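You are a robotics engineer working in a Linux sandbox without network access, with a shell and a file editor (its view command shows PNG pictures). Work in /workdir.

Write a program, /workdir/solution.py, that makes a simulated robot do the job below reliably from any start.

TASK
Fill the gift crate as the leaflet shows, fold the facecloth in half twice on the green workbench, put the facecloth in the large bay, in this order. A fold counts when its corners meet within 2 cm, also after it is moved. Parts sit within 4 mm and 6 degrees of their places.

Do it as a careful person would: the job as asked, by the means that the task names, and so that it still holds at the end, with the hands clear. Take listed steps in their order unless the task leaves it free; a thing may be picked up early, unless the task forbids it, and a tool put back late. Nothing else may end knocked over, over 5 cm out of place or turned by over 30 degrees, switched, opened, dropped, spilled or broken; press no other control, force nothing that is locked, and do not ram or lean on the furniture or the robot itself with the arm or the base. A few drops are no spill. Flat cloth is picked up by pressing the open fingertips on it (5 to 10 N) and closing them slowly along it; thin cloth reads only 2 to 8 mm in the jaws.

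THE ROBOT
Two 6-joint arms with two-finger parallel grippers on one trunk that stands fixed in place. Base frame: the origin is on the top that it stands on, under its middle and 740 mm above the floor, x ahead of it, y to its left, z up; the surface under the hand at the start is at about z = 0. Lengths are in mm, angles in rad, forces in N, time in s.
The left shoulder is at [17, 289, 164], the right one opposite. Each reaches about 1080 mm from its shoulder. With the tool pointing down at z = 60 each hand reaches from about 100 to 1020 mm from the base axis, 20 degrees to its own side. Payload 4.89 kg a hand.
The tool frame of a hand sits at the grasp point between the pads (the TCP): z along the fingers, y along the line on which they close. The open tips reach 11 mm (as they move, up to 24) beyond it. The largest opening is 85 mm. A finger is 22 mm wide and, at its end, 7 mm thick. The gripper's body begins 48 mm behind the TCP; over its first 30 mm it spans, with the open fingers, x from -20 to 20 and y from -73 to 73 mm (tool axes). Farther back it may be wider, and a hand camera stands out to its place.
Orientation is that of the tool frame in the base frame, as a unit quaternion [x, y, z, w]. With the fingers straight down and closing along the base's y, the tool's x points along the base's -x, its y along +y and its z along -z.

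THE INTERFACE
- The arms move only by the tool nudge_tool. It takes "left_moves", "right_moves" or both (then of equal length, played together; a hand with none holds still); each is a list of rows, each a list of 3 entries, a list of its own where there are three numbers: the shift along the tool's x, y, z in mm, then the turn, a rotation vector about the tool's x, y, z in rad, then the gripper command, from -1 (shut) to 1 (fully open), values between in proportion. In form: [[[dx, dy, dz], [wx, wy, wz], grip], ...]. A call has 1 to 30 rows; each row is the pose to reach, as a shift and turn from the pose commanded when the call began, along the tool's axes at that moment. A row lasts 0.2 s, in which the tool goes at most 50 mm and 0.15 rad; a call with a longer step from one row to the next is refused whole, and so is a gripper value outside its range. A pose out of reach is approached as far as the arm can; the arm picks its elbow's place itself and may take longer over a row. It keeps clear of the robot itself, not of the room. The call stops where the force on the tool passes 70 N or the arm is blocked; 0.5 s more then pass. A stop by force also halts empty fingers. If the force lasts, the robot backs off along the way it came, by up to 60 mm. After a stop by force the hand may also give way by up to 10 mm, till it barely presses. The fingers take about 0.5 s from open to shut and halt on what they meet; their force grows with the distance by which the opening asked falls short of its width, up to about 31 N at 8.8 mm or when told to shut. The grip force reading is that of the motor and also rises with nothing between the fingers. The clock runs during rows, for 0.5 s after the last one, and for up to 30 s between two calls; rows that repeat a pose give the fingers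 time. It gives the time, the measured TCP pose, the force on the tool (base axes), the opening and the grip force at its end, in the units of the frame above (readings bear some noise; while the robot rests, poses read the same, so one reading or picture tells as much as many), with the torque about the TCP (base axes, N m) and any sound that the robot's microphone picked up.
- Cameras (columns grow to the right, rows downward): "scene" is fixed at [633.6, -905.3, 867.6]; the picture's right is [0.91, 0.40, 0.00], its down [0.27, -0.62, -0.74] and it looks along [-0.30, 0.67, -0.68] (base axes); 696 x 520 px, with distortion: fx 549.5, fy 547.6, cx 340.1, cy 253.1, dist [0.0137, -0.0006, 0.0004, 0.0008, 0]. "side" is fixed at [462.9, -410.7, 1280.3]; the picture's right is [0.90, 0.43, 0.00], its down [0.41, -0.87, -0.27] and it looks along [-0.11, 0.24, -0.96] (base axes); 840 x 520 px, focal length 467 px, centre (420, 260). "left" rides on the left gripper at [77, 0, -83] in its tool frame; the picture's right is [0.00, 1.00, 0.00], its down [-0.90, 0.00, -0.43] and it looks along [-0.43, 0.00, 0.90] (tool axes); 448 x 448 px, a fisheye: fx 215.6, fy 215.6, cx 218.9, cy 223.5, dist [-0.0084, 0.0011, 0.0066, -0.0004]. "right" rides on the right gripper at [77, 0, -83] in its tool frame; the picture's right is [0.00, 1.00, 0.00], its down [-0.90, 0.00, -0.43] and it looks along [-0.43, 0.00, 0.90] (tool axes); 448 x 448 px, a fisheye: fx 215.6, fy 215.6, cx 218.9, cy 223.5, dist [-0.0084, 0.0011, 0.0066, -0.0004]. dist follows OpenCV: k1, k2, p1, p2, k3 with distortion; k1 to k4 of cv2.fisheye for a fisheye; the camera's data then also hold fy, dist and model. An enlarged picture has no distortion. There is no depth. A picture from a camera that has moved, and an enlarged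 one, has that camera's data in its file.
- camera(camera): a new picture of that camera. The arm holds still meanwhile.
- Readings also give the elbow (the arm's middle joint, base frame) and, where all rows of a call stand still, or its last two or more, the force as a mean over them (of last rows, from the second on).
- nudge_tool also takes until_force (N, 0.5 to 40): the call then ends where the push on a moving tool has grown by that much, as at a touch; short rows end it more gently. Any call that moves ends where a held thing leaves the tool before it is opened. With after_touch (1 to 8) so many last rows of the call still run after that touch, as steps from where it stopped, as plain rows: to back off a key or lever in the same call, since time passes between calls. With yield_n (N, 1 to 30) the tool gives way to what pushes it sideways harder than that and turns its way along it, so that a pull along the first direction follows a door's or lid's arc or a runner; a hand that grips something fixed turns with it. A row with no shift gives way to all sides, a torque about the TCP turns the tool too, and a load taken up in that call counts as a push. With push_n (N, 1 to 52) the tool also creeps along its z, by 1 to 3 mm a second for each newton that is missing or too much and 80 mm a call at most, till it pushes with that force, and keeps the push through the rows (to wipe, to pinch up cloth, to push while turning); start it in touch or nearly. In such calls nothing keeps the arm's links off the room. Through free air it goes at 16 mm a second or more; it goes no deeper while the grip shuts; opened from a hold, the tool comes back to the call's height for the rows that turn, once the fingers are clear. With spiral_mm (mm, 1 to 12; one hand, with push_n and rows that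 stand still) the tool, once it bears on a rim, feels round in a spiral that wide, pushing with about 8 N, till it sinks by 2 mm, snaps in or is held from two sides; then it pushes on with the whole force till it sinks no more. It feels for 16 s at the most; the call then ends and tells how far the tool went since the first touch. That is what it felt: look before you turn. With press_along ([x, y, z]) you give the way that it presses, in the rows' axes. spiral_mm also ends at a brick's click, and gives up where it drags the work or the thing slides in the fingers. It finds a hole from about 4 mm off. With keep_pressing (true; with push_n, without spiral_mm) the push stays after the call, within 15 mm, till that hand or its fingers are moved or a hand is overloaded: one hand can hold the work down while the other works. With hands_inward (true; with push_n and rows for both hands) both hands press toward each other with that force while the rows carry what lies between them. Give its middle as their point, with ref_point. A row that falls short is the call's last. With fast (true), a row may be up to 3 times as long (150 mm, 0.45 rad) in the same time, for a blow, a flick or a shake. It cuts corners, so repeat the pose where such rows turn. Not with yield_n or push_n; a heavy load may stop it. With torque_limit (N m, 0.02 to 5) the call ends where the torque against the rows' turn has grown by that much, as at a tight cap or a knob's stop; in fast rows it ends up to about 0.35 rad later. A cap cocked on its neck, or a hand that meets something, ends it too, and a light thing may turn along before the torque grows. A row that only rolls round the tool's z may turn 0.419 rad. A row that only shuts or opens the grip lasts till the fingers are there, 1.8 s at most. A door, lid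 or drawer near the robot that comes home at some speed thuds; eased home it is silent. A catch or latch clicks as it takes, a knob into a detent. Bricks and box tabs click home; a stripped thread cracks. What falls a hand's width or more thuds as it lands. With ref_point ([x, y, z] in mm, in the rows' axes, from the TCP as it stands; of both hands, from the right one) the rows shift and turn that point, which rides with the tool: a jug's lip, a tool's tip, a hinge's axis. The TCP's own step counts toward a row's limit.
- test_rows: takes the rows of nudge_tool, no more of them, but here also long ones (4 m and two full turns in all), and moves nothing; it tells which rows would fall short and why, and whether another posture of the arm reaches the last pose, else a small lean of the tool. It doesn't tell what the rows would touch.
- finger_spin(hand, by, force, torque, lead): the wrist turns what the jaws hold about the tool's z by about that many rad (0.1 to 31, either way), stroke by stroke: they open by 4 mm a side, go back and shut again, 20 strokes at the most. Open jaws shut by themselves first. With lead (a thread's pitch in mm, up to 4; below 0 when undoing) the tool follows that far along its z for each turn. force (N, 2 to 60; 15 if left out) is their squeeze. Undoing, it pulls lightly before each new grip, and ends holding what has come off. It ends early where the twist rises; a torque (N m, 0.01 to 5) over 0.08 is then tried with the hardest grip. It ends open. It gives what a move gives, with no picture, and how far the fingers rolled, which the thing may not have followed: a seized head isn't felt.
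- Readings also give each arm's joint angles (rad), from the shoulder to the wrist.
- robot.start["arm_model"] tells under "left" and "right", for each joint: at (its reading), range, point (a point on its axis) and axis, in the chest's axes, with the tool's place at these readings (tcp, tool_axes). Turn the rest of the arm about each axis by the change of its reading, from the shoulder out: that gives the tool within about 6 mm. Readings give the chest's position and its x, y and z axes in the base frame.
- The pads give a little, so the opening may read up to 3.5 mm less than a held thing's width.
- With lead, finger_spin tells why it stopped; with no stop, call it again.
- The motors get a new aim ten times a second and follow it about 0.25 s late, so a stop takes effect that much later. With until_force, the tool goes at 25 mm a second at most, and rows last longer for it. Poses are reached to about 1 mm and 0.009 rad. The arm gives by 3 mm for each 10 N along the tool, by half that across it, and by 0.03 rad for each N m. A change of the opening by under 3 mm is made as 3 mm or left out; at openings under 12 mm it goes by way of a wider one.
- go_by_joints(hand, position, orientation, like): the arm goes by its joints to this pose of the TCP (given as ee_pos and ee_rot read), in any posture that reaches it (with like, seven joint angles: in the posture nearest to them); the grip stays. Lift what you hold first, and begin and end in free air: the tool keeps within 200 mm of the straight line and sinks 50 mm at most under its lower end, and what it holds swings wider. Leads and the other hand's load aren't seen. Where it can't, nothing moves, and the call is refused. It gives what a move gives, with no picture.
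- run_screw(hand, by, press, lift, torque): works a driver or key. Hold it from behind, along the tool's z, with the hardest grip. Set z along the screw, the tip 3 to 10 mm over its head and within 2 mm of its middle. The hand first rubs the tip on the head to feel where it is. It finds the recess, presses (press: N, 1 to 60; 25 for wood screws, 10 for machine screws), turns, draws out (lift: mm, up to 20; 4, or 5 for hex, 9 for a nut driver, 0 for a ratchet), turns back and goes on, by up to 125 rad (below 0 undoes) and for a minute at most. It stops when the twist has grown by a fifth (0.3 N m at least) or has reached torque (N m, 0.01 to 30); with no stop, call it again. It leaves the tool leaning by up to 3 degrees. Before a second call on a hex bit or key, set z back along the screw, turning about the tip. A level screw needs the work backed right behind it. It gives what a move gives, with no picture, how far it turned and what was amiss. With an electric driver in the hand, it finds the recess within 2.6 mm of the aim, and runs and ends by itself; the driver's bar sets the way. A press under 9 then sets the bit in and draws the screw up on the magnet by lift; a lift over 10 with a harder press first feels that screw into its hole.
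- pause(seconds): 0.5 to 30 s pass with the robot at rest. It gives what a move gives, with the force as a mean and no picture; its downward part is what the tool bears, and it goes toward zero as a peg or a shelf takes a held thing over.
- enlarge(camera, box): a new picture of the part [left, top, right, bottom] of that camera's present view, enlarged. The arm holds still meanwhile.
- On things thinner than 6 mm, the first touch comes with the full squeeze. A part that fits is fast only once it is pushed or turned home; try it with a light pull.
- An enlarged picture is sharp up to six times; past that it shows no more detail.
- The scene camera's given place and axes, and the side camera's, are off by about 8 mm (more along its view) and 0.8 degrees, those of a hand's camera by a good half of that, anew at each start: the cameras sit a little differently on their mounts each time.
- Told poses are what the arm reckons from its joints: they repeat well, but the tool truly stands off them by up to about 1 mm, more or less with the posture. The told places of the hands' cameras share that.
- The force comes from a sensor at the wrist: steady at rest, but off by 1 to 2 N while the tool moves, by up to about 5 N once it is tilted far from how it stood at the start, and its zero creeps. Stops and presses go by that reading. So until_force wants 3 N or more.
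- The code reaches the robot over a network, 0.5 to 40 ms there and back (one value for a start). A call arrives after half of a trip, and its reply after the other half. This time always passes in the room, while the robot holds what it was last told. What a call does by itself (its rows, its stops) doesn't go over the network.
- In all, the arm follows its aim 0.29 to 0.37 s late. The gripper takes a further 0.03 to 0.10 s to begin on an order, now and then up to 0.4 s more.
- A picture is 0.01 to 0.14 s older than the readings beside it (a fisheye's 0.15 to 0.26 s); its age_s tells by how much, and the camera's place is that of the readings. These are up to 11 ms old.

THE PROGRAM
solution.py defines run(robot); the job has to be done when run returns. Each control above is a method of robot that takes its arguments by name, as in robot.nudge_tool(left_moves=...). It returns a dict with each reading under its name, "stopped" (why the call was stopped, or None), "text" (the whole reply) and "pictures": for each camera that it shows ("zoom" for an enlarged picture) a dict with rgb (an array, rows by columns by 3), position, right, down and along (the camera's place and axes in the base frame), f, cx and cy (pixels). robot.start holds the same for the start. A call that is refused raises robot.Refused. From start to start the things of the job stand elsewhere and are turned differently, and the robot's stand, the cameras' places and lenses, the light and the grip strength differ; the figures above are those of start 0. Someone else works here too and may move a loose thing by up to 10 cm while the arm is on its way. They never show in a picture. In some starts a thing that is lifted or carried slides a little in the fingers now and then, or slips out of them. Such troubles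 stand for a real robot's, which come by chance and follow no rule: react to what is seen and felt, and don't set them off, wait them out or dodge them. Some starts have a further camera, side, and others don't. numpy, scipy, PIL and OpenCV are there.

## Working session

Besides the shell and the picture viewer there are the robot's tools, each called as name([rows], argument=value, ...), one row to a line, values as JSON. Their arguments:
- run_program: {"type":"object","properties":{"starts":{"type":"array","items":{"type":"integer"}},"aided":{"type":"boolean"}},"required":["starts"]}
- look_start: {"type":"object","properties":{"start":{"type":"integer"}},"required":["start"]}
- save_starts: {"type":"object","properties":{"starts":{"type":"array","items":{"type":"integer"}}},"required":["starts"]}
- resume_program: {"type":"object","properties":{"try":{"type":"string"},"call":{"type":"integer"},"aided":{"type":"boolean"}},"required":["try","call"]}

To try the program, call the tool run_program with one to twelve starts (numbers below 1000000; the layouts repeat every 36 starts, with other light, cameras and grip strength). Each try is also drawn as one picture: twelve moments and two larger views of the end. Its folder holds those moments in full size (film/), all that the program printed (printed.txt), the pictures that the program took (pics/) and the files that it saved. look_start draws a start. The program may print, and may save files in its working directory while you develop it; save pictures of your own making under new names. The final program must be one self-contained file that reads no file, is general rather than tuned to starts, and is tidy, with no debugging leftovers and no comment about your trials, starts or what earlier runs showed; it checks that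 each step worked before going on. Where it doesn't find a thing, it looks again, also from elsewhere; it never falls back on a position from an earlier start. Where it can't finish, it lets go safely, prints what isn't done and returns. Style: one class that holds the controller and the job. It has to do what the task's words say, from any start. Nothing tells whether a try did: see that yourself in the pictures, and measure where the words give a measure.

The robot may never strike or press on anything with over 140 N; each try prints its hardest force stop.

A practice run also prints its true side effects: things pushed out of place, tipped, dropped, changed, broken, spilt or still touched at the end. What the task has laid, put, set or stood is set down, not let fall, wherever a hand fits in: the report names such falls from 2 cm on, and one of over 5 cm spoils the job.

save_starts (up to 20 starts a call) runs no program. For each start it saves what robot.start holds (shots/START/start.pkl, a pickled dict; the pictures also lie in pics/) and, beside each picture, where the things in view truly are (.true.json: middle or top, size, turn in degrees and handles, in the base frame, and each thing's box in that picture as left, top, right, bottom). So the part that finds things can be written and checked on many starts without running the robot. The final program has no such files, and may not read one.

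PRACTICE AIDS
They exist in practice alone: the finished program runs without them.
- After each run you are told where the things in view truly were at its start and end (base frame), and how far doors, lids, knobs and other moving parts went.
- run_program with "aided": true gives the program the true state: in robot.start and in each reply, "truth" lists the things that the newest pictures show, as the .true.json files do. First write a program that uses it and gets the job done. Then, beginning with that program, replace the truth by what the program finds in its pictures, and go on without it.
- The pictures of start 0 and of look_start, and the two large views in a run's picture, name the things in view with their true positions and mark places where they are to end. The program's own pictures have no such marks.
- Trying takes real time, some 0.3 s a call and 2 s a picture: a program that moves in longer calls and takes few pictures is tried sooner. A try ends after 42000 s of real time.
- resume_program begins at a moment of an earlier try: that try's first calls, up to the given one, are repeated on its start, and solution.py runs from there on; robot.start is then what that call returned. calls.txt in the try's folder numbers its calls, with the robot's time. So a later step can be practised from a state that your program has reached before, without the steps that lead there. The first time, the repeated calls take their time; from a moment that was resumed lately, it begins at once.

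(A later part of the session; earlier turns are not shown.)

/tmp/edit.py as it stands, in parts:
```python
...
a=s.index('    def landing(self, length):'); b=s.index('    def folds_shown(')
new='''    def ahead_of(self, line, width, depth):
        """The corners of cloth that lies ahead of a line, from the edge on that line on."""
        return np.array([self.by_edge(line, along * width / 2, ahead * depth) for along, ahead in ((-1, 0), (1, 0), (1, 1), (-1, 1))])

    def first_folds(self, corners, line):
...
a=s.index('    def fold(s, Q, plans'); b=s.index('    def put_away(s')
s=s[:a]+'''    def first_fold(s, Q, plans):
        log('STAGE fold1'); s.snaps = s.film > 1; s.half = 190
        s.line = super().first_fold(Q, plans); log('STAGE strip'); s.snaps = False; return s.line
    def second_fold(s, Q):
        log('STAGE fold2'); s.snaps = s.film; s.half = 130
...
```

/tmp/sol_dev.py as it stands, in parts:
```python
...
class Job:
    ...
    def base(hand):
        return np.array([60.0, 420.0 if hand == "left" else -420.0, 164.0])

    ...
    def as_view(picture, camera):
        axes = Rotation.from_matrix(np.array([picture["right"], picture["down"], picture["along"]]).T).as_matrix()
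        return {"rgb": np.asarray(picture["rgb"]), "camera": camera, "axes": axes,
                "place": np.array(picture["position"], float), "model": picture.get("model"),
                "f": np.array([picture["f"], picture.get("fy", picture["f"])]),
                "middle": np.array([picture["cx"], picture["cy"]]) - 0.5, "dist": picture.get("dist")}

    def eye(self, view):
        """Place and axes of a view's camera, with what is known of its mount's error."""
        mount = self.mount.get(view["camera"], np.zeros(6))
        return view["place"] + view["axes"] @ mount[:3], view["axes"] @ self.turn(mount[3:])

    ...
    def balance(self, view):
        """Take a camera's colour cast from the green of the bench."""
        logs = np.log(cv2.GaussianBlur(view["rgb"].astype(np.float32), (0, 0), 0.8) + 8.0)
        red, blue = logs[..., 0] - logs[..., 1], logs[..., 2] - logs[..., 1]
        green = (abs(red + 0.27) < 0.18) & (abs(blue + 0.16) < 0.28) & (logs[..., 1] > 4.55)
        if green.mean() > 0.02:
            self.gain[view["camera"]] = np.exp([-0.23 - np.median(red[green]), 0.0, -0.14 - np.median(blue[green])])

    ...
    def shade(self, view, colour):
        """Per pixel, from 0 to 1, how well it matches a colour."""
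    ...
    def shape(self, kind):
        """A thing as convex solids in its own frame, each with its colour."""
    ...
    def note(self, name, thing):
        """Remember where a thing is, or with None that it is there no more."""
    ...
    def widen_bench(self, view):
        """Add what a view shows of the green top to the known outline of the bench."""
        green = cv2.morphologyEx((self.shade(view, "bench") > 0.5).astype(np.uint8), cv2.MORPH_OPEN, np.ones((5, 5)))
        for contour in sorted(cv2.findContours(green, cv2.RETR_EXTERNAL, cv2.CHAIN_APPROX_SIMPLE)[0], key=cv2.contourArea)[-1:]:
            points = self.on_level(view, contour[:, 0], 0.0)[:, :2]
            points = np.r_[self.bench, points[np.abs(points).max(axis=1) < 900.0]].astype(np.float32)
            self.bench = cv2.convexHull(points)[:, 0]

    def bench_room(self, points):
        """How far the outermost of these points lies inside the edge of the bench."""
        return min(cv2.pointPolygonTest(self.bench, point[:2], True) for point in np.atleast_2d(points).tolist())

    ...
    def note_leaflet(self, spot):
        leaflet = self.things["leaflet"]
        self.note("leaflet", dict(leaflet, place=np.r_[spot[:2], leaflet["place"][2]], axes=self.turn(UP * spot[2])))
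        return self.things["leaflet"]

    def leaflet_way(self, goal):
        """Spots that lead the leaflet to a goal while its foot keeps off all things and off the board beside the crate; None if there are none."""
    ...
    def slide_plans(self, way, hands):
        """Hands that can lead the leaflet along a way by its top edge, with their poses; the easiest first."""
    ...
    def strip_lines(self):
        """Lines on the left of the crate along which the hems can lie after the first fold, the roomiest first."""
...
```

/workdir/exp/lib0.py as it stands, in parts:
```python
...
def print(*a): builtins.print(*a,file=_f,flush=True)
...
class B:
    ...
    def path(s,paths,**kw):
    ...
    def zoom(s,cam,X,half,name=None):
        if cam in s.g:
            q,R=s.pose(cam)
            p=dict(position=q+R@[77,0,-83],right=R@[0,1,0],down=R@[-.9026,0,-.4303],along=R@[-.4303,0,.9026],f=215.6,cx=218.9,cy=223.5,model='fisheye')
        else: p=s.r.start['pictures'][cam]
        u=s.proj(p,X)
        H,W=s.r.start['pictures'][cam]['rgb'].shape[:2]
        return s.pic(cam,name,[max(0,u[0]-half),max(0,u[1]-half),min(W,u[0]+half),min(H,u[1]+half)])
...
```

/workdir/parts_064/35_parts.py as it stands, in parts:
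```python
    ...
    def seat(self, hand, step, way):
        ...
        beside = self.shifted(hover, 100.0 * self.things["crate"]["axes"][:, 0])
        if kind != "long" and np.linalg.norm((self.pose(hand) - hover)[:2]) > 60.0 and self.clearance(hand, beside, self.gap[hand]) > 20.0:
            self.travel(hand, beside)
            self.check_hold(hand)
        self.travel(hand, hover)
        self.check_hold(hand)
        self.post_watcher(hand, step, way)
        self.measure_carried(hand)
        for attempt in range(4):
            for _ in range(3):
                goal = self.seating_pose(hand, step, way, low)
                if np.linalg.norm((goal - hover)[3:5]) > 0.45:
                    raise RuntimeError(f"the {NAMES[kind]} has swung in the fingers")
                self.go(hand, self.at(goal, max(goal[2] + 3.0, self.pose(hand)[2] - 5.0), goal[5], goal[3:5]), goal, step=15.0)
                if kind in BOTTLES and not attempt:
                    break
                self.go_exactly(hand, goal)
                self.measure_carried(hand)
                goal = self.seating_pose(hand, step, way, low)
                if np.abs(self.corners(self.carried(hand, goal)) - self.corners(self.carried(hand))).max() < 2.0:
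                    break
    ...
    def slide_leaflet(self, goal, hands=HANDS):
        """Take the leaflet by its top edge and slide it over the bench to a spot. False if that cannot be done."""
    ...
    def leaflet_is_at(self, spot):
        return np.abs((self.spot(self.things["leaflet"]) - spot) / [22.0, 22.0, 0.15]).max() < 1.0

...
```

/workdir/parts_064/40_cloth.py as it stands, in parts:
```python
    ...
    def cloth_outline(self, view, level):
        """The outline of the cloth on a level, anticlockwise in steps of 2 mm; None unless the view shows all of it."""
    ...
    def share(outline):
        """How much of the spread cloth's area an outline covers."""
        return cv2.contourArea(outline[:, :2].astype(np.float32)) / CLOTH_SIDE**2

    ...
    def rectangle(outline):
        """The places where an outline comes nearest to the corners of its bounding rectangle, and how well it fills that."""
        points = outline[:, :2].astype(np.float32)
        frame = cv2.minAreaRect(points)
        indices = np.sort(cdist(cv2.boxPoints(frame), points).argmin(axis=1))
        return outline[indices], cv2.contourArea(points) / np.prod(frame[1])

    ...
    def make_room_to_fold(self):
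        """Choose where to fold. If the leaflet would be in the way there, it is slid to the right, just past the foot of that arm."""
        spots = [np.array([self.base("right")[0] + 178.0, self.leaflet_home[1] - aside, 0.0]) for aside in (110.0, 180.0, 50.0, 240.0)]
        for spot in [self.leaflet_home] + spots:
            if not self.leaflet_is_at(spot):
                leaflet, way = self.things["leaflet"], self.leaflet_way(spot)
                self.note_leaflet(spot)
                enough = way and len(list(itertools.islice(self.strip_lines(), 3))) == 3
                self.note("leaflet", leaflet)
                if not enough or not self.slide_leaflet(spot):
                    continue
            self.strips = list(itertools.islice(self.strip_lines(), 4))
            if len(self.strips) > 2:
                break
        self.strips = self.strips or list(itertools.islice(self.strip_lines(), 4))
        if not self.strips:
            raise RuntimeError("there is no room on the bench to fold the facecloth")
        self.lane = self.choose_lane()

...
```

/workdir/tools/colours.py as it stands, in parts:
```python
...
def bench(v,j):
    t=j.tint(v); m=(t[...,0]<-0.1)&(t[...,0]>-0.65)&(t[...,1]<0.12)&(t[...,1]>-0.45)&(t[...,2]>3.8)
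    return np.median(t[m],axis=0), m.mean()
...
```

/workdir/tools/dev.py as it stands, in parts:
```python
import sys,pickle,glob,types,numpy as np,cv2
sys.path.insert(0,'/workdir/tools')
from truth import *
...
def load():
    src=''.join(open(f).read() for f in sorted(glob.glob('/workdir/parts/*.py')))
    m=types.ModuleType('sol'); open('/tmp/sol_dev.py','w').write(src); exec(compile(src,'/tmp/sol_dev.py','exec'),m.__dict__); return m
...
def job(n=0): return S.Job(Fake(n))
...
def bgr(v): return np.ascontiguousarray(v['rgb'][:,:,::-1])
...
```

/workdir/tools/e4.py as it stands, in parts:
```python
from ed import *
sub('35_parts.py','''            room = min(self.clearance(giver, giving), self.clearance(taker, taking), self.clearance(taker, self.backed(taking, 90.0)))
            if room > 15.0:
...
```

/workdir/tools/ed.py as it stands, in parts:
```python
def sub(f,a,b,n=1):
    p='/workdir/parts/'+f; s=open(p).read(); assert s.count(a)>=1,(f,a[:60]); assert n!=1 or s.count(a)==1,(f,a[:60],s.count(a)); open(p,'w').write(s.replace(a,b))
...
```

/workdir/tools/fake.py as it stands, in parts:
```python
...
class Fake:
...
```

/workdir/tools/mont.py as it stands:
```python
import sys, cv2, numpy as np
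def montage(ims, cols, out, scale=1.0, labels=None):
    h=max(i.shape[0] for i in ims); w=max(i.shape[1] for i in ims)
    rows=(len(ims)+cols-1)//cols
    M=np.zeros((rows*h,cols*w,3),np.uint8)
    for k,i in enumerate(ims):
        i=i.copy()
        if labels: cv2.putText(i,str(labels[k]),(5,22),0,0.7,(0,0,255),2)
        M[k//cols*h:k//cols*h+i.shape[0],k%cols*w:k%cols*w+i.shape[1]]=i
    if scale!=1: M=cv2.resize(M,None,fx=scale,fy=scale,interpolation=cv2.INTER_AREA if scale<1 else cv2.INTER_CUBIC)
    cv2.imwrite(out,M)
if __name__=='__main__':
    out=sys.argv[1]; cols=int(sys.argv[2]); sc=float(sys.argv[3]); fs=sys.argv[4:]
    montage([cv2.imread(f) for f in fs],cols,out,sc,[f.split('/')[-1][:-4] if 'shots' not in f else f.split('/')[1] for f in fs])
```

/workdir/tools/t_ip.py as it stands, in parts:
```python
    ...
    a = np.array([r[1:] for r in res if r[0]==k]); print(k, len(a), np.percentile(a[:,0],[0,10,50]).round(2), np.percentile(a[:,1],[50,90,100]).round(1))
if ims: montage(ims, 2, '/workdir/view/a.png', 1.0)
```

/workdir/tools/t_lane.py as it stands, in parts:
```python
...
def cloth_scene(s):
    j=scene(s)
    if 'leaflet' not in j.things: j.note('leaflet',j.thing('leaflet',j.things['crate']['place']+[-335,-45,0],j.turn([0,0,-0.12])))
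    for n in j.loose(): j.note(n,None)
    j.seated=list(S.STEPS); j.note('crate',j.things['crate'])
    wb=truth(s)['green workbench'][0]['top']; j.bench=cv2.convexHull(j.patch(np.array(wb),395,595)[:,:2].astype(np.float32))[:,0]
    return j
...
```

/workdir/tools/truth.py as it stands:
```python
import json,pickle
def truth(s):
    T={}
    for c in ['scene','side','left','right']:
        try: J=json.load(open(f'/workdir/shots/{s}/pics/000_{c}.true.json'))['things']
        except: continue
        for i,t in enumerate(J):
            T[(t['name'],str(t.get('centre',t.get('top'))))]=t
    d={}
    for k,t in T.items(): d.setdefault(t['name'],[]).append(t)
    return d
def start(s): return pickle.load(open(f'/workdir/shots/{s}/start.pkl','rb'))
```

View /workdir/runs/064_start116/film.png

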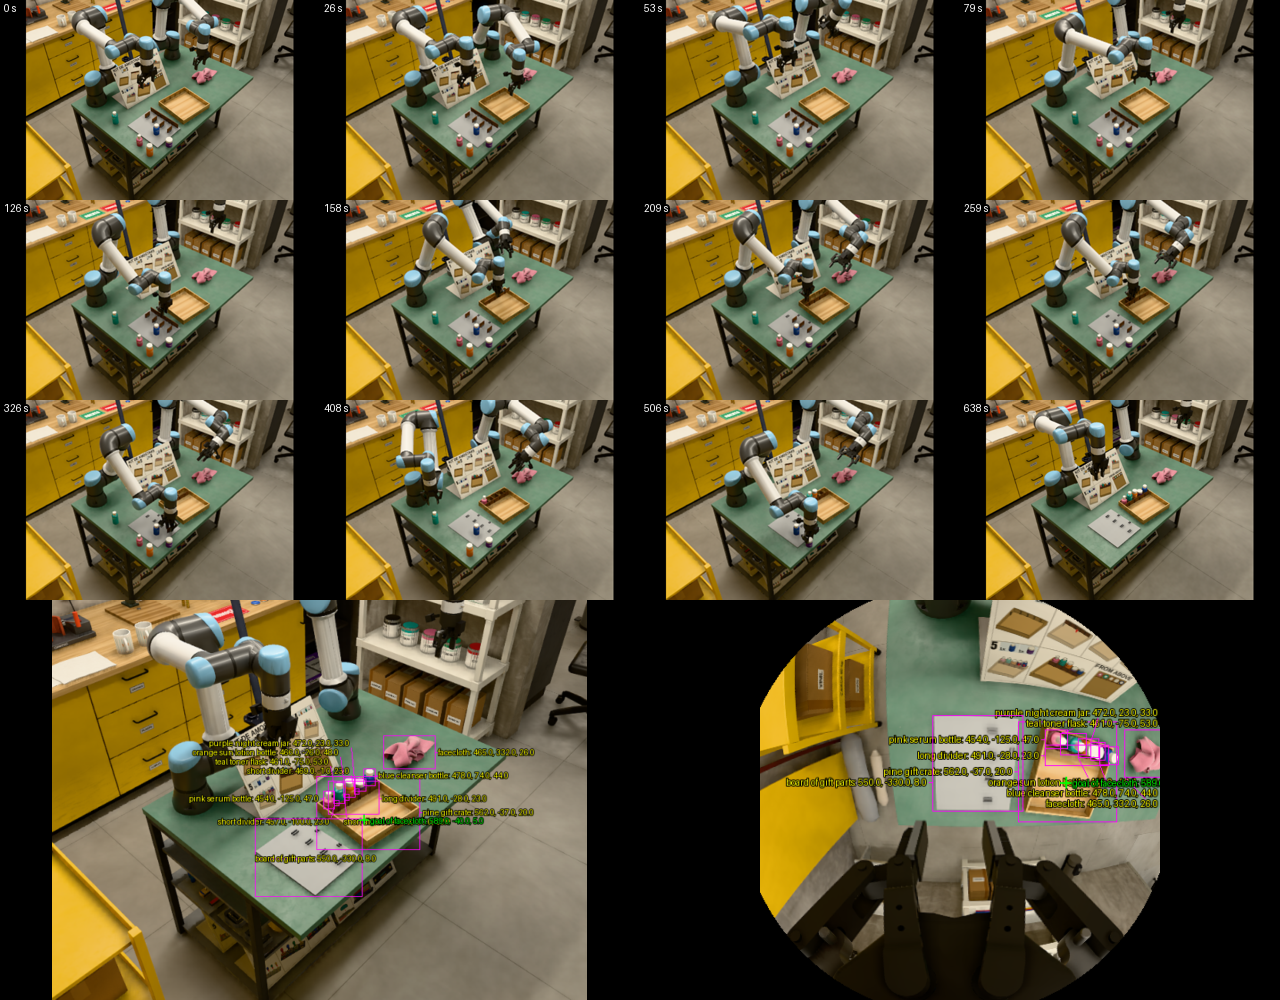

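```bash
cd /workdir; ls -l --time-style=+%H:%M runs/064_start*/film.png | awk '{print $6, $7}' | tr '\n' ' '; echo; ls runs/064_start116/pics | head -8 | tr '\n' ' '; cd tools; cat > /tmp/b.py <<'E'
import sys; sys.path.insert(0,'/workdir/tools')
from dev import *
import json
for s in list(range(100,124)):
    d = glob.glob('/workdir/runs/06[04]_start%d' % s)[0]
    j = job(s % 36); out = []
    for f in sorted(glob.glob(d + '/pics/0[01]?_left.png')):
        p = json.load(open(f[:-3] + 'json')); p['rgb'] = cv2.imread(f)[:, :, ::-1].copy(); v = j.as_view(p, 'left'); j.balance(v)
        if '000_' in f: continue
        j.widen_bench(v); out.append(f[-12:-9])
        if s == 116: cv2.imwrite('/workdir/view/a.png', np.hstack([bgr(v), np.repeat((j.shade(v, 'bench')[..., None] * 255).astype(np.uint8), 3, 2)]))
    print(s, out, j.bench.min(0).round(), j.bench.max(0).round(), 'room at (300,550),(600,550): %.0f %.0f' % (j.bench_room([300, 550, 0]), j.bench_room([600, 550, 0])))
E
python3 /tmp/b.py; grep -n "self.bench\b" ../parts/*.py | cut -c1-160
```

```text
00:00 runs/064_start112/film.png 00:00 runs/064_start113/film.png 00:00 runs/064_start114/film.png 00:00 runs/064_start115/film.png 00:00 runs/064_start116/film.png 00:00 runs/064_start117/film.png 00:00 runs/064_start118/film.png 00:00 runs/064_start119/film.png 00:00 runs/064_start120/film.png 00:00 runs/064_start121/film.png 00:00 runs/064_start122/film.png 00:00 runs/064_start123/film.png 
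000_left.json 000_left.png 000_right.json 000_right.png 000_scene.json 000_scene.png 000_side.json 000_side.png 100 ['004'] [-199. -517.] [744. 683.] room at (300,550),(600,550): 131 129
101 ['004'] [ -76. -619.] [756. 598.] room at (300,550),(600,550): 44 40
102 ['004', '013'] [-144. -650.] [715. 589.] room at (300,550),(600,550): 39 39
103 ['004'] [-186. -524.] [752. 700.] room at (300,550),(600,550): 150 150
104 ['004'] [ -74. -508.] [758. 695.] room at (300,550),(600,550): 141 144
105 ['004'] [-141. -593.] [755. 583.] room at (300,550),(600,550): 31 30
106 ['004'] [ -54. -326.] [749. 673.] room at (300,550),(600,550): 121 123
107 ['004'] [ -73. -191.] [752. 687.] room at (300,550),(600,550): 133 136
108 ['004'] [ -94. -548.] [698. 633.] room at (300,550),(600,550): 82 81
109 ['004'] [-164. -505.] [751. 692.] room at (300,550),(600,550): 141 141
110 ['004'] [-184. -573.] [703. 638.] room at (300,550),(600,550): 84 81
111 ['004'] [-167. -624.] [750. 585.] room at (300,550),(600,550): 32 29
112 ['004'] [ -63. -453.] [754. 737.] room at (300,550),(600,550): 184 150
113 ['004'] [-183. -526.] [755. 687.] room at (300,550),(600,550): 137 136
114 ['004'] [ -85. -598.] [702. 576.] room at (300,550),(600,550): 26 26
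115 ['004'] [-151. -539.] [751. 667.] room at (300,550),(600,550): 116 117
116 ['004'] [ -67. -582.] [753. 630.] room at (300,550),(600,550): 79 80
117 ['004'] [-142. -514.] [700. 680.] room at (300,550),(600,550): 125 95
118 ['004'] [-202. -515.] [743. 691.] room at (300,550),(600,550): 141 140
119 ['004'] [-107. -611.] [706. 597.] room at (300,550),(600,550): 45 44
120 ['004'] [-166. -564.] [706. 636.] room at (300,550),(600,550): 83 82
121 ['004'] [ -63. -514.] [749. 676.] room at (300,550),(600,550): 125 124
122 ['004'] [-156. -550.] [703. 643.] room at (300,550),(600,550): 93 93
123 ['004'] [-153. -518.] [751. 685.] room at (300,550),(600,550): 134 135
../parts/00_head.py:90:        self.bench = np.zeros((0, 2), np.float32)
../parts/30_scene.py:57:            points = np.r_[self.bench, points[np.abs(points).max(axis=1) < 900.0]].astype(np.float32)
../parts/30_scene.py:58:            self.bench = cv2.convexHull(points)[:, 0]
../parts/30_scene.py:62:        return min(cv2.pointPolygonTest(self.bench, point[:2], True) for point in np.atleast_2d(points).tolist())
```

View /workdir/view/a.png

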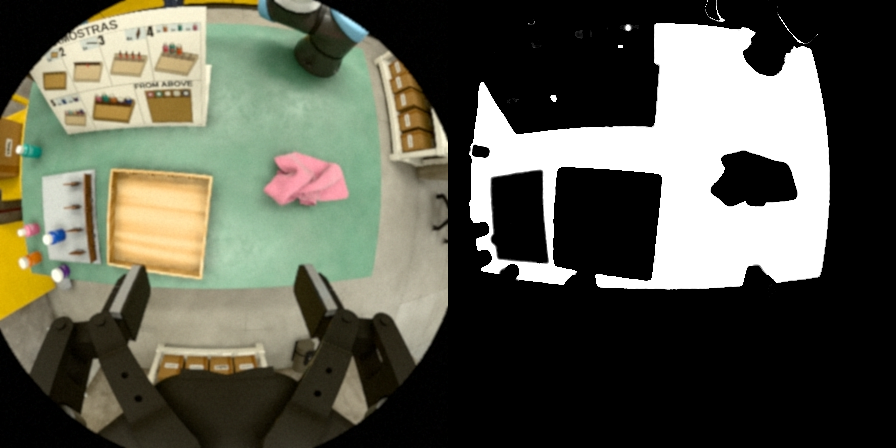

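save_starts(starts=[112,116])

```text
shots/112: start.pkl, pics/000_scene.true.json, pics/000_right.true.json, pics/000_left.true.json, pics/000_side.true.json
shots/116: start.pkl, pics/000_scene.true.json, pics/000_right.true.json, pics/000_left.true.json, pics/000_side.true.json
```

```bash
cd /workdir/tools; cat t_s.py; cat truth.py | head -20; tail -n 45 ../runs/064_start116/calls.txt | awk '{printf "%s:%s:%s ", $1,$2,substr($4,1,3)}'; sed -n 150,200p ../parts/10_motion.py
```

```text
from fake import *
import itertools
for s in map(int, sys.argv[1:]):
    j = cloth_scene(s); j.robot = Fake(j); j.now = dict(j.robot.st); L = j.things['leaflet']; o = ['%2d' % s]; t0 = time.time(); j.report = lambda *a: None
    j.measure_leaflet = lambda h: o.append('slid by ' + h)
    try:
        for h in S.HANDS: p = j.home(h); j.robot.st[h + '_ee_pos'] = list(p[:3]); j.robot.st[h + '_ee_rot'] = [0, 1, 0, 0]
        j.now = dict(j.robot.st)
        j.leaflet_home = j.spot(L); j.make_room_to_fold(); o += [(j.things['leaflet']['place'] - L['place'])[:2].round(), 'lane', j.lane.round(1), round(j.bench_free(j.lane, 300)), [round(j.bench_free(x, 150)) for x in j.strips], 'sp', [int(bool(j.plan_lead([j.lane_station(j.lane, 252, 0, 282)] + j.spread_path(252, k)))) for k in (0, 60)]]
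        j.see_ends = lambda h, e, *a: e
        if len(sys.argv) < 9 or True:
            j.park('right'); lower = j.first_fold(j.free_hem(outl(j.ahead_of(j.lane, 296, 250)+ 0))) if j.free_hem(outl(j.ahead_of(j.lane, 296, 296))) is None else j.first_fold(j.free_hem(outl(j.ahead_of(j.lane, 296, 296)))); o.append('f1')
            j.park('right'); e = j.edge(lower); Q = j.ahead_of(e, 300, 143)
            o.append('unfold %d' % any(j.spread_plans([j.as_tips(*lower)], True)))
            S.TWO_LAYERS = 99; o.append(j.second_fold(Q)); S.TWO_LAYERS = 0; o.append(j.second_fold(Q)); j.park('right'); C = np.roll(j.ahead_of(j.moved_edge(e, -77), 146, 143), -1, 0)
            o.append('reopen %s' % any(j.tug_plans(j.into_lane(outl(C), -j.heading(e[2]) - j.heading(e[2] + 1.57)))))
            cr = j.things['crate']; bay = outl(j.ahead_of(np.r_[j.placed(cr, [27, -75, 0])[:2], j.bearing(cr['axes'][:, 0])], 146, 146)); o.append('out of bay %s' % any(j.tug_plans(j.into_lane(bay, j.heading(-1.57)))))
            j.put_away(C); o.append('away')
            j.return_leaflet(); o.append('back')
    except RuntimeError as e: o.append('FAIL %s' % e)
    print(*o, '%.0fs' % (time.time() - t0), flush=True)
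import json,pickle
def truth(s):
    T={}
    for c in ['scene','side','left','right']:
        try: J=json.load(open(f'/workdir/shots/{s}/pics/000_{c}.true.json'))['things']
        except: continue
        for i,t in enumerate(J):
            T[(t['name'],str(t.get('centre',t.get('top'))))]=t
    d={}
    for k,t in T.items(): d.setdefault(t['name'],[]).append(t)
    return d
def start(s): return pickle.load(open(f'/workdir/shots/{s}/start.pkl','rb'))
398:535.0:nud 399:536.1:pau 400:536.1:enl 401:539.9:nud 402:540.9:pau 403:540.9:enl 404:542.8:nud 405:544.9:nud 406:546.8:nud 407:548.0:nud 408:549.5:nud 409:551.0:nud 410:554.4:nud 411:556.2:nud 412:557.7:nud 413:558.7:pau 414:558.7:enl 415:558.8:enl 416:558.8:enl 417:558.9:enl 418:561.3:nud 419:562.2:nud 420:563.1:nud 421:564.0:nud 422:568.3:nud 423:569.9:nud 424:571.8:nud 425:572.8:pau 426:572.8:enl 427:572.8:enl 428:572.9:enl 429:572.9:enl 430:607.0:nud 431:612.9:nud 432:616.0:nud 433:617.9:nud 434:621.0:nud 435:625.3:nud 436:627.2:nud 437:628.9:nud 438:631.5:nud 439:632.5:pau 440:632.5:enl 441:636.7:nud 442:637.8:nud 
    def arms_apart(self, poses, gap=FULL_GAP, fingers=True):
        return self.spheres_apart(*(self.arm_spheres(hand, poses[hand], gap, fingers) for hand in HANDS))

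    def clearance(self, hand, pose, gap=FULL_GAP, ignore=(), load=True, only_arm=False, taking=False, pinching=False):
        """The least distance of arm, gripper and load from the known things and the bench top.

        A hand that is taking a part or pinching cloth has none of the things between its fingers; the latter keeps its low wrist farther off them.
        """
        posture = self.posture(hand, pose)
        if posture is None:
            return -1000.0
        axes = self.axes(pose)
        least = min(min(a[2], b[2]) - radius for a, b, radius in posture["links"])
        clouds = [cloud for name, cloud in self.obstacles.items() if name not in ignore]
        points = np.concatenate(clouds) if clouds else np.full((1, 3), 1e4)
        for number, (a, b, radius) in enumerate(posture["links"]):
            nearest = self.link_distance(points[points[:, 2] > min(a[2], b[2]) - radius - 100.0], a, b).min(initial=1e4)
            least = min(least, nearest - radius - (20.0 if pinching and number > 2 else 0.0))
        if only_arm:
            return float(least)
        local = (points[np.linalg.norm(points - pose[:3], axis=1) < 260.0] - pose[:3]) @ axes
        boxes = self.hand_boxes(gap)
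        if taking or pinching:
            boxes.append(((0.0, 0.0, self.tip_reach(gap) - 19.0), (11.0, gap / 2 + (7.5 if taking else 0.0), 19.0)))
        if load and self.held[hand]:
            corners = self.corners(self.held[hand])
            boxes.append(((corners.max(axis=0) + corners.min(axis=0)) / 2, np.ptp(corners, axis=0) / 2))
        for middle, half in boxes:
            beyond = np.abs(local - middle) - half
            apart = np.linalg.norm(np.maximum(beyond, 0.0), axis=1) + np.minimum(beyond.max(axis=1), 0.0)
            least = min(least, apart.min(initial=1e4))
            if middle[2] < -25.0:
                least = min(least, pose[2] + axes[2] @ middle - np.abs(axes[2]) @ half)
        return float(least)

    def way_clearance(self, hand, path, gap, floor=-np.inf):
        """The least clearance along a path, from the things and from the other arm; it ends early under the floor."""
        other, least = self.other(hand), np.inf
        spheres = self.arm_spheres(other, self.pose(other), self.gap[other])
        for a, b in zip(path, path[1:]):
            for pose in np.linspace(a, b, 2 + int(np.linalg.norm((b - a) * [1, 1, 1, 200, 200, 100]) / 30))[1:]:
                apart = self.spheres_apart(self.arm_spheres(hand, pose, gap), spheres)
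                least = min(least, self.clearance(hand, pose, gap), apart - 18.0)
                if least <= floor:
                    return least
        return least

    def ways(self, hand, here, goal):
        """Paths from one pose to another: up, across and down at first, then by ever other detours."""
        top = max(here[2], goal[2])
```

```bash
cd /workdir/tools; cat fake.py | cut -c1-220 | head -60; cat > t_116.py <<'E'
from fake import *
import itertools
for s in map(int, sys.argv[1:]):
    j = cloth_scene(s); j.robot = Fake(j); j.now = dict(j.robot.st); L = j.things['leaflet']; j.leaflet_home = j.spot(L)
    print(s, 'bases', j.base('left'), j.base('right'), 'leaflet', j.leaflet_home, 'crate', j.spot(j.things['crate']))
    spots = [np.array([j.base("right")[0] + 178.0, j.leaflet_home[1] - aside, 0.0]) for aside in (110.0, 180.0, 50.0, 240.0)]
    for spot in [j.leaflet_home] + spots:
        j.note_leaflet(j.leaflet_home + [0, 120, 0]); way = j.leaflet_way(spot); t = time.time()
        n = len(j.slide_plans(way, S.HANDS)) if way else None
        j.note_leaflet(spot); print(spot, 'way', bool(way), 'slides', n, 'strips', np.array(list(j.strip_lines())).round(1).tolist(), '%.0fs' % (time.time() - t))
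E
(python3 t_116.py 116 > /tmp/a.txt 2>&1 & python3 t_116.py 8 > /tmp/b.txt 2>&1; wait); cut -c1-260 /tmp/a.txt /tmp/b.txt
```

```text
# a kinematic stand-in robot for catching python errors in the cloth code: fake.py start
from t_lane import *
import importlib.util, traceback, pickle
from scipy.spatial.transform import Rotation as R
class Fake:
    class Refused(Exception): pass
    def __init__(f, j): f.j = j; f.st = {k: v for k, v in j.now.items() if k not in ('pictures', 'truth')}
    def test_rows(f, **k): return {'text': 'every row is in reach'}
    def nudge_tool(f, **k):
        for h in ('left', 'right'):
            if h + '_moves' in k:
                rows = k[h + '_moves']; assert 1 <= len(rows) <= 30
                last = np.zeros(3); lr = R.identity()
                for r in rows:
                    assert np.linalg.norm(np.array(r[0]) - last) <= 50.01, 'step'; assert (lr.inv() * R.from_rotvec(r[1])).magnitude() <= .1501, 'turn'; last = np.array(r[0]); lr = R.from_rotvec(r[1])
                A = R.from_quat(f.st[h + '_ee_rot']); r = rows[-1]
                f.st[h + '_ee_pos'] = list(np.array(f.st[h + '_ee_pos']) + A.apply(r[0])); f.st[h + '_ee_rot'] = list((A * R.from_rotvec(r[1])).as_quat()); f.st[h + '_finger_gap'] = max(6., (r[2] + 1) * 42.5)
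                f.st['time_s'] += .1 * len(rows)
        return dict(f.st, stopped=None, text='')
def outl(Q):
    return np.concatenate([np.linspace(a, b, int(np.linalg.norm(b - a) / 2), endpoint=False) for a, b in zip(Q, np.roll(Q, -1, 0))])
if __name__ == '__main__':
    if len(sys.argv) > 2:
        spec = importlib.util.spec_from_file_location('solution', '/workdir/solution.py'); S = importlib.util.module_from_spec(spec); spec.loader.exec_module(S)
    s = int(sys.argv[1]); j0 = cloth_scene(s); cls = getattr(S, 'Re', S.Job); j = cls.__new__(cls); j.__dict__.update(j0.__dict__); j.robot = Fake(j0); j.now = dict(j.robot.st)
    S._f = sys.stdout if len(sys.argv) > 2 else open('/dev/null', 'w'); j.calls = 0; j.n = 0; j.depth = 0; j.stack = []; j.truth = []; j.snap = lambda *a: None
    j.lane = pickle.load(open('/tmp/lane%d.pkl' % s, 'rb')); j.see_ends = lambda *a: np.zeros(3); seq = []
    heap = outl(j.ahead_of(j.moved_edge(j.lane, 0, 60, .3), 170, 150))
    def see(*a, **k):
        seq.append(1); n = len(seq)
        if n < 5: return heap
        if n == 5: return outl(j.ahead_of(j.lane, 296, 296))
        return outl(j.ahead_of(j.line, *((296, 142) if n == 6 else (146, 146))))
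    j.see_cloth = see
    if cls is S.Job:
        f = j.fold
        def fold(*a): j.line = f(*a); return j.line
        j.fold = fold
    t0 = time.time(); line = j.fold_cloth(); print('folded', len(seq), time.time() - t0)
    j.put_away(j.facing(see(), j.heading(line[2] + np.pi / 2))); print('away', j.now['time_s'])
    j.gap['left'] = 0.0
    j.let_cloth_go(); print(j.pose('left'))
Still running in the background as job /tmp/bash_jobs.1000/53aeb560de76 (pid 10565).
```

```bash
cut -c1-260 /tmp/a.txt /tmp/b.txt; uptime; ps aux --sort=-%cpu | head -5 | cut -c1-160; env | grep -i thread; head -5 /workdir/tools/t_lane.py | cut -c1-200
```

```text
 20:04:20 up 12:11,  0 users,  load average: 2.03, 1.77, 0.98
USER       PID %CPU %MEM    VSZ   RSS TTY      STAT START   TIME COMMAND
root         1  0.5  0.3  66252 13992 ?        S<Ll 07:52   3:43 /process_api --firecracker-init --addr 0.0.0.0:2024 --max-ws-buffer-size 32768 --block-local-co
from t_plan import *
def cloth_scene(s):
    j=scene(s)
    if 'leaflet' not in j.things: j.note('leaflet',j.thing('leaflet',j.things['crate']['place']+[-335,-45,0],j.turn([0,0,-0.12])))
    for n in j.loose(): j.note(n,None)
```

```bash
kill -- -$(cat /tmp/bash_jobs.1000/53aeb560de76/pid); cd /workdir/tools; cat > t_116.py <<'E'
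from fake import *
import itertools
for s in map(int, sys.argv[1:]):
    j = cloth_scene(s); j.robot = Fake(j); j.now = dict(j.robot.st); L = j.things['leaflet']; j.leaflet_home = j.spot(L)
    print(s, 'bases', j.base('left'), j.base('right'), 'leaflet', j.leaflet_home, 'crate', j.spot(j.things['crate']))
    spots = [np.array([j.base("right")[0] + 178.0, j.leaflet_home[1] - aside, 0.0]) for aside in (110.0, 180.0, 50.0, 240.0)]
    for spot in [j.leaflet_home] + spots:
        o = []
        for d in (0, 60, 120, 160):
            j.note_leaflet(j.leaflet_home + [0, d, 0]); way = j.leaflet_way(spot); o.append(len(j.slide_plans(way, S.HANDS)) if way else None)
        print(spot, 'slides', o)
    for spot in [j.leaflet_home] + spots[:2]:
        t = time.time(); j.note_leaflet(spot); print(spot, 'strips', np.array(list(itertools.islice(j.strip_lines(), 3))).round(1).tolist(), '%.0fs' % (time.time() - t))
E
(timeout 300 python3 -u t_116.py 116 > /tmp/a.txt 2>&1 & timeout 300 python3 -u t_116.py 8 > /tmp/b.txt 2>&1; wait); cut -c1-260 /tmp/a.txt /tmp/b.txt
```

```text
116 bases [ 60. 420. 164.] [  60. -420.  164.] leaflet [ 212.   -115.     -0.07] crate [563.   -36.    -0.12]
[ 212.   -115.     -0.07] slides [27, 16, 8, 4]
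[ 238. -225.    0.] slides [12, 2, 0, 0]
[ 238. -295.    0.] slides [0, 0, 0, 0]
[ 238. -165.    0.] slides [19, 8, 0, 0]
[ 238. -355.    0.] slides [0, 0, 0, 0]
[ 212.   -115.     -0.07] strips [[420.0, 214.0, -0.4], [400.0, 169.0, -0.2]] 60s
[ 238. -225.    0.] strips [[400.0, 164.0, 0.0], [420.0, 184.0, -0.2], [420.0, 214.0, -0.4]] 39s
[ 238. -295.    0.] strips [[400.0, 164.0, 0.0], [420.0, 184.0, -0.2], [400.0, 184.0, -0.2]] 42s
8 bases [ 60. 420. 164.] [  60. -420.  164.] leaflet [ 212.   -115.     -0.07] crate [563.   -36.    -0.12]
[ 212.   -115.     -0.07] slides [27, 16, 8, 4]
[ 238. -225.    0.] slides [12, 2, 0, 0]
[ 238. -295.    0.] slides [0, 0, 0, 0]
[ 238. -165.    0.] slides [19, 8, 0, 0]
[ 238. -355.    0.] slides [0, 0, 0, 0]
[ 212.   -115.     -0.07] strips [[420.0, 214.0, -0.4], [400.0, 169.0, -0.2]] 61s
[ 238. -225.    0.] strips [[400.0, 164.0, 0.0], [420.0, 184.0, -0.2], [420.0, 214.0, -0.4]] 40s
[ 238. -295.    0.] strips [[400.0, 164.0, 0.0], [420.0, 184.0, -0.2], [400.0, 184.0, -0.2]] 42s
```

```bash
cd /workdir/tools && python3 - <<'E'
from ed import *
s=open('/workdir/parts/40_cloth.py').read()
a=s.index('        spots = [np.array([self.base("right")[0] + 178.0'); b=s.index('        if not self.strips:\n            raise RuntimeError("there is no room')
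s=s[:a]+'''        if not self.leaflet_is_at(self.leaflet_home):
            self.slide_leaflet(self.leaflet_home)
        self.strips = list(itertools.islice(self.strip_lines(), 4))
        for aside in (110.0, 180.0, 50.0, 240.0):
            spot = np.array([self.base("right")[0] + 178.0, self.leaflet_home[1] - aside, 0.0])
            if len(self.strips) > 2 or not self.leaflet_way(spot):
                continue
            leaflet = self.things["leaflet"]
            self.note_leaflet(spot)
            better = len(list(itertools.islice(self.strip_lines(), len(self.strips) + 1))) > len(self.strips)
            self.note("leaflet", leaflet)
            if better and self.slide_leaflet(spot):
                self.strips = list(itertools.islice(self.strip_lines(), 4))
'''+s[b:]
open('/workdir/parts/40_cloth.py','w').write(s)
sub('35_parts.py','''        for attempt in range(4):
            if self.leaflet_home is None or self.leaflet_is_at(self.leaflet_home):
                return
            if attempt == 3 or not self.slide_leaflet(self.leaflet_home):
''','''        for attempt in range(5):
            if self.leaflet_home is None or self.leaflet_is_at(self.leaflet_home):
                return
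            halfway = (self.spot(self.things["leaflet"]) + self.leaflet_home) / 2
            if attempt == 4 or not (self.slide_leaflet(self.leaflet_home) or self.slide_leaflet(halfway)):
''')
E
cat > cl_pics.py <<'E'
# cl_pics.py RUNDIR start : the cloth's rectangle in each overview picture of a plain run
from dev import *
import json, re
d = '/workdir/runs/' + sys.argv[1]; j = job(int(sys.argv[2]))
T = {int(l.split()[0]): l.split()[1] for l in open(d + '/calls.txt')}
for f in sorted(glob.glob(d + '/pics/*.png'), key=lambda f: int(re.findall(r'/(\d+)_', f)[-1])):
    p = json.load(open(f[:-3] + 'json')); n = int(re.findall(r'/(\d+)_', f)[-1])
    if p['position'][2] < 420 or 'scene' in f or 'side' in f: continue
    p['rgb'] = cv2.imread(f)[:, :, ::-1].copy(); v = j.as_view(p, 'left')
    if n == 4: j.balance(v)
    if n < 350 or 'zoom' not in f or abs(p['position'][2] - 560) < 5: continue
    o = j.cloth_outline(dict(v, tool=(np.array([0, 0, 5000.]), np.eye(3)), gap=0), 8.0)
    if o is not None:
        Q, fill = j.rectangle(o); print(n, Q[:, :2].round().astype(int).tolist() if fill > .82 else Q.mean(0)[:2].round(), 'fill %.2f share %.2f' % (fill, j.share(o)))
E
python3 cl_pics.py 064_start112 112
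```

```text
486 [509. 472.] fill 0.71 share 0.27
505 [424. 387.] fill 0.64 share 0.32
524 [474. 421.] fill 0.81 share 0.79
544 [[429, 585], [365, 295], [599, 260], [654, 549]] fill 0.95 share 0.78
574 [[320, 404], [570, 257], [646, 376], [394, 529]] fill 0.96 share 0.48
583 [[320, 404], [569, 257], [646, 376], [394, 528]] fill 0.96 share 0.48
603 [[587, 216], [637, 331], [396, 415], [349, 310]] fill 0.85 share 0.44
606 [[587, 217], [637, 331], [395, 416], [350, 308]] fill 0.85 share 0.45
626 [418. 400.] fill 0.81 share 0.39
629 [419. 401.] fill 0.82 share 0.39
648 [[362, 551], [297, 272], [451, 234], [513, 515]] fill 0.94 share 0.51
651 [[299, 274], [449, 234], [512, 515], [363, 552]] fill 0.94 share 0.51
664 [465. 333.] fill 0.59 share 0.38
667 [465. 333.] fill 0.59 share 0.37
686 [[328, 321], [583, 188], [645, 410], [366, 493]] fill 0.90 share 0.70
689 [[365, 492], [328, 321], [582, 189], [643, 409]] fill 0.89 share 0.70
709 [[382, 589], [349, 293], [513, 303], [516, 591]] fill 0.85 share 0.51
727 [[414, 586], [359, 293], [590, 251], [645, 535]] fill 0.96 share 0.78
756 [[312, 423], [553, 251], [636, 364], [397, 537]] fill 0.98 share 0.48
782 [[394, 536], [314, 416], [438, 330], [515, 458]] fill 0.94 share 0.25
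805 [[655, 134], [513, 142], [501, -7], [649, -9]] fill 0.94 share 0.25
811 [[654, 135], [513, 142], [502, -8], [648, -9]] fill 0.95 share 0.25
824 [[460, 409], [578, 438], [564, 598], [422, 591]] fill 0.87 share 0.28
827 [[460, 412], [578, 438], [562, 594], [422, 590]] fill 0.87 share 0.28
847 [443. 454.] fill 0.75 share 0.40
866 [437. 484.] fill 0.61 share 0.44
885 [418. 378.] fill 0.61 share 0.36
888 [413. 387.] fill 0.61 share 0.35
901 [448. 319.] fill 0.60 share 0.29
904 [449. 319.] fill 0.60 share 0.29
923 [420. 406.] fill 0.56 share 0.28
942 [430. 362.] fill 0.67 share 0.44
945 [430. 362.] fill 0.66 share 0.44
964 [455. 468.] fill 0.77 share 0.68
968 [455. 468.] fill 0.77 share 0.67
986 [[421, 584], [365, 292], [596, 248], [650, 534]] fill 0.95 share 0.78
1015 [[314, 417], [552, 250], [637, 364], [396, 535]] fill 0.97 share 0.48
1039 [[312, 417], [543, 256], [629, 370], [394, 534]] fill 0.97 share 0.47
1064 [[394, 534], [313, 415], [549, 254], [630, 371]] fill 0.98 share 0.47
1088 [[394, 534], [312, 417], [548, 256], [632, 372]] fill 0.97 share 0.47
1097 [[394, 534], [313, 415], [548, 256], [631, 372]] fill 0.97 share 0.47
1116 [474. 449.] fill 0.73 share 0.36
1134 [421. 436.] fill 0.58 share 0.37
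1137 [421. 437.] fill 0.58 share 0.37
1150 [502. 494.] fill 0.61 share 0.29
1168 [494. 489.] fill 0.62 share 0.26
1171 [495. 487.] fill 0.62 share 0.26
1183 [491. 520.] fill 0.72 share 0.28
1186 [493. 520.] fill 0.72 share 0.29
1189 [493. 520.] fill 0.72 share 0.29
1209 [562. 500.] fill 0.59 share 0.32
1212 [562. 500.] fill 0.59 share 0.32
1224 [471. 383.] fill 0.56 share 0.31
1243 [[310, 334], [486, 228], [639, 467], [412, 578]] fill 0.85 share 0.71
1262 [[424, 577], [354, 290], [580, 239], [649, 519]] fill 0.97 share 0.76
1290 [[319, 428], [555, 259], [641, 375], [401, 546]] fill 0.97 share 0.48
1299 [[319, 429], [555, 259], [641, 374], [401, 546]] fill 0.97 share 0.49
1318 [473. 434.] fill 0.67 share 0.38
1321 [473. 434.] fill 0.67 share 0.38
1339 [421. 414.] fill 0.67 share 0.48
1351 [418. 431.] fill 0.65 share 0.33
1370 [488. 296.] fill 0.73 share 0.36
1373 [486. 294.] fill 0.73 share 0.36
1393 [421. 436.] fill 0.63 share 0.35
1412 [484. 430.] fill 0.58 share 0.45
1432 [476. 401.] fill 0.82 share 0.63
1460 [[326, 413], [557, 261], [645, 375], [401, 536]] fill 0.92 share 0.48
1469 [[326, 413], [557, 262], [645, 376], [401, 536]] fill 0.92 share 0.48
1489 [[410, 590], [357, 309], [639, 249], [667, 535]] fill 0.93 share 0.90
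1507 [[421, 588], [368, 294], [596, 279], [633, 568]] fill 0.91 share 0.73
1535 [[318, 415], [563, 248], [643, 363], [399, 532]] fill 0.97 share 0.48
1560 [[398, 530], [317, 411], [561, 252], [636, 368]] fill 0.96 share 0.47
1585 [[398, 532], [308, 420], [429, 326], [513, 445]] fill 0.96 share 0.25
1607 [[654, 129], [508, 139], [502, -9], [645, -14]] fill 0.96 share 0.25
```

```bash
cd /workdir/tools && cat > last_corner.py <<'E'
# the last close views of the packet's corner on the bench and in the bay
import cv2, numpy as np, glob, re, json, sys
rows=[]
for r in sys.argv[1:]:
    name, *n = r.split(':'); d = glob.glob('/workdir/runs/' + name.replace('_', '_start'))[0]
    fs = sorted(glob.glob(d + '/pics/*zoom.png'), key=lambda f: int(re.findall(r'/(\d+)_', f)[-1]))
    if n: fs = [f for f in fs if int(re.findall(r'/(\d+)_', f)[-1]) <= int(n[0])]
    fs = [f for f in fs if min(abs(json.load(open(f[:-3] + 'json'))['position'][2] - h) for h in (225, 275)) < 2][-2:]
    ims = []
    for f in fs:
        im = cv2.imread(f); h, w = im.shape[:2]; im = cv2.resize(im[h // 6: -h // 6, w // 6: -w // 6], (250, 250), interpolation=cv2.INTER_AREA); cv2.putText(im, name + ' ' + f.split('/')[-1][:-9], (3, 14), 0, .45, (0, 255, 255), 1); ims.append(im)
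    rows.append(np.vstack(ims))
cv2.imwrite('/workdir/view/a.png', np.hstack(rows))
E
python3 last_corner.py 064_112:811 064_112 064_115 064_119 064_120 064_123
```

```text
(no output)
```

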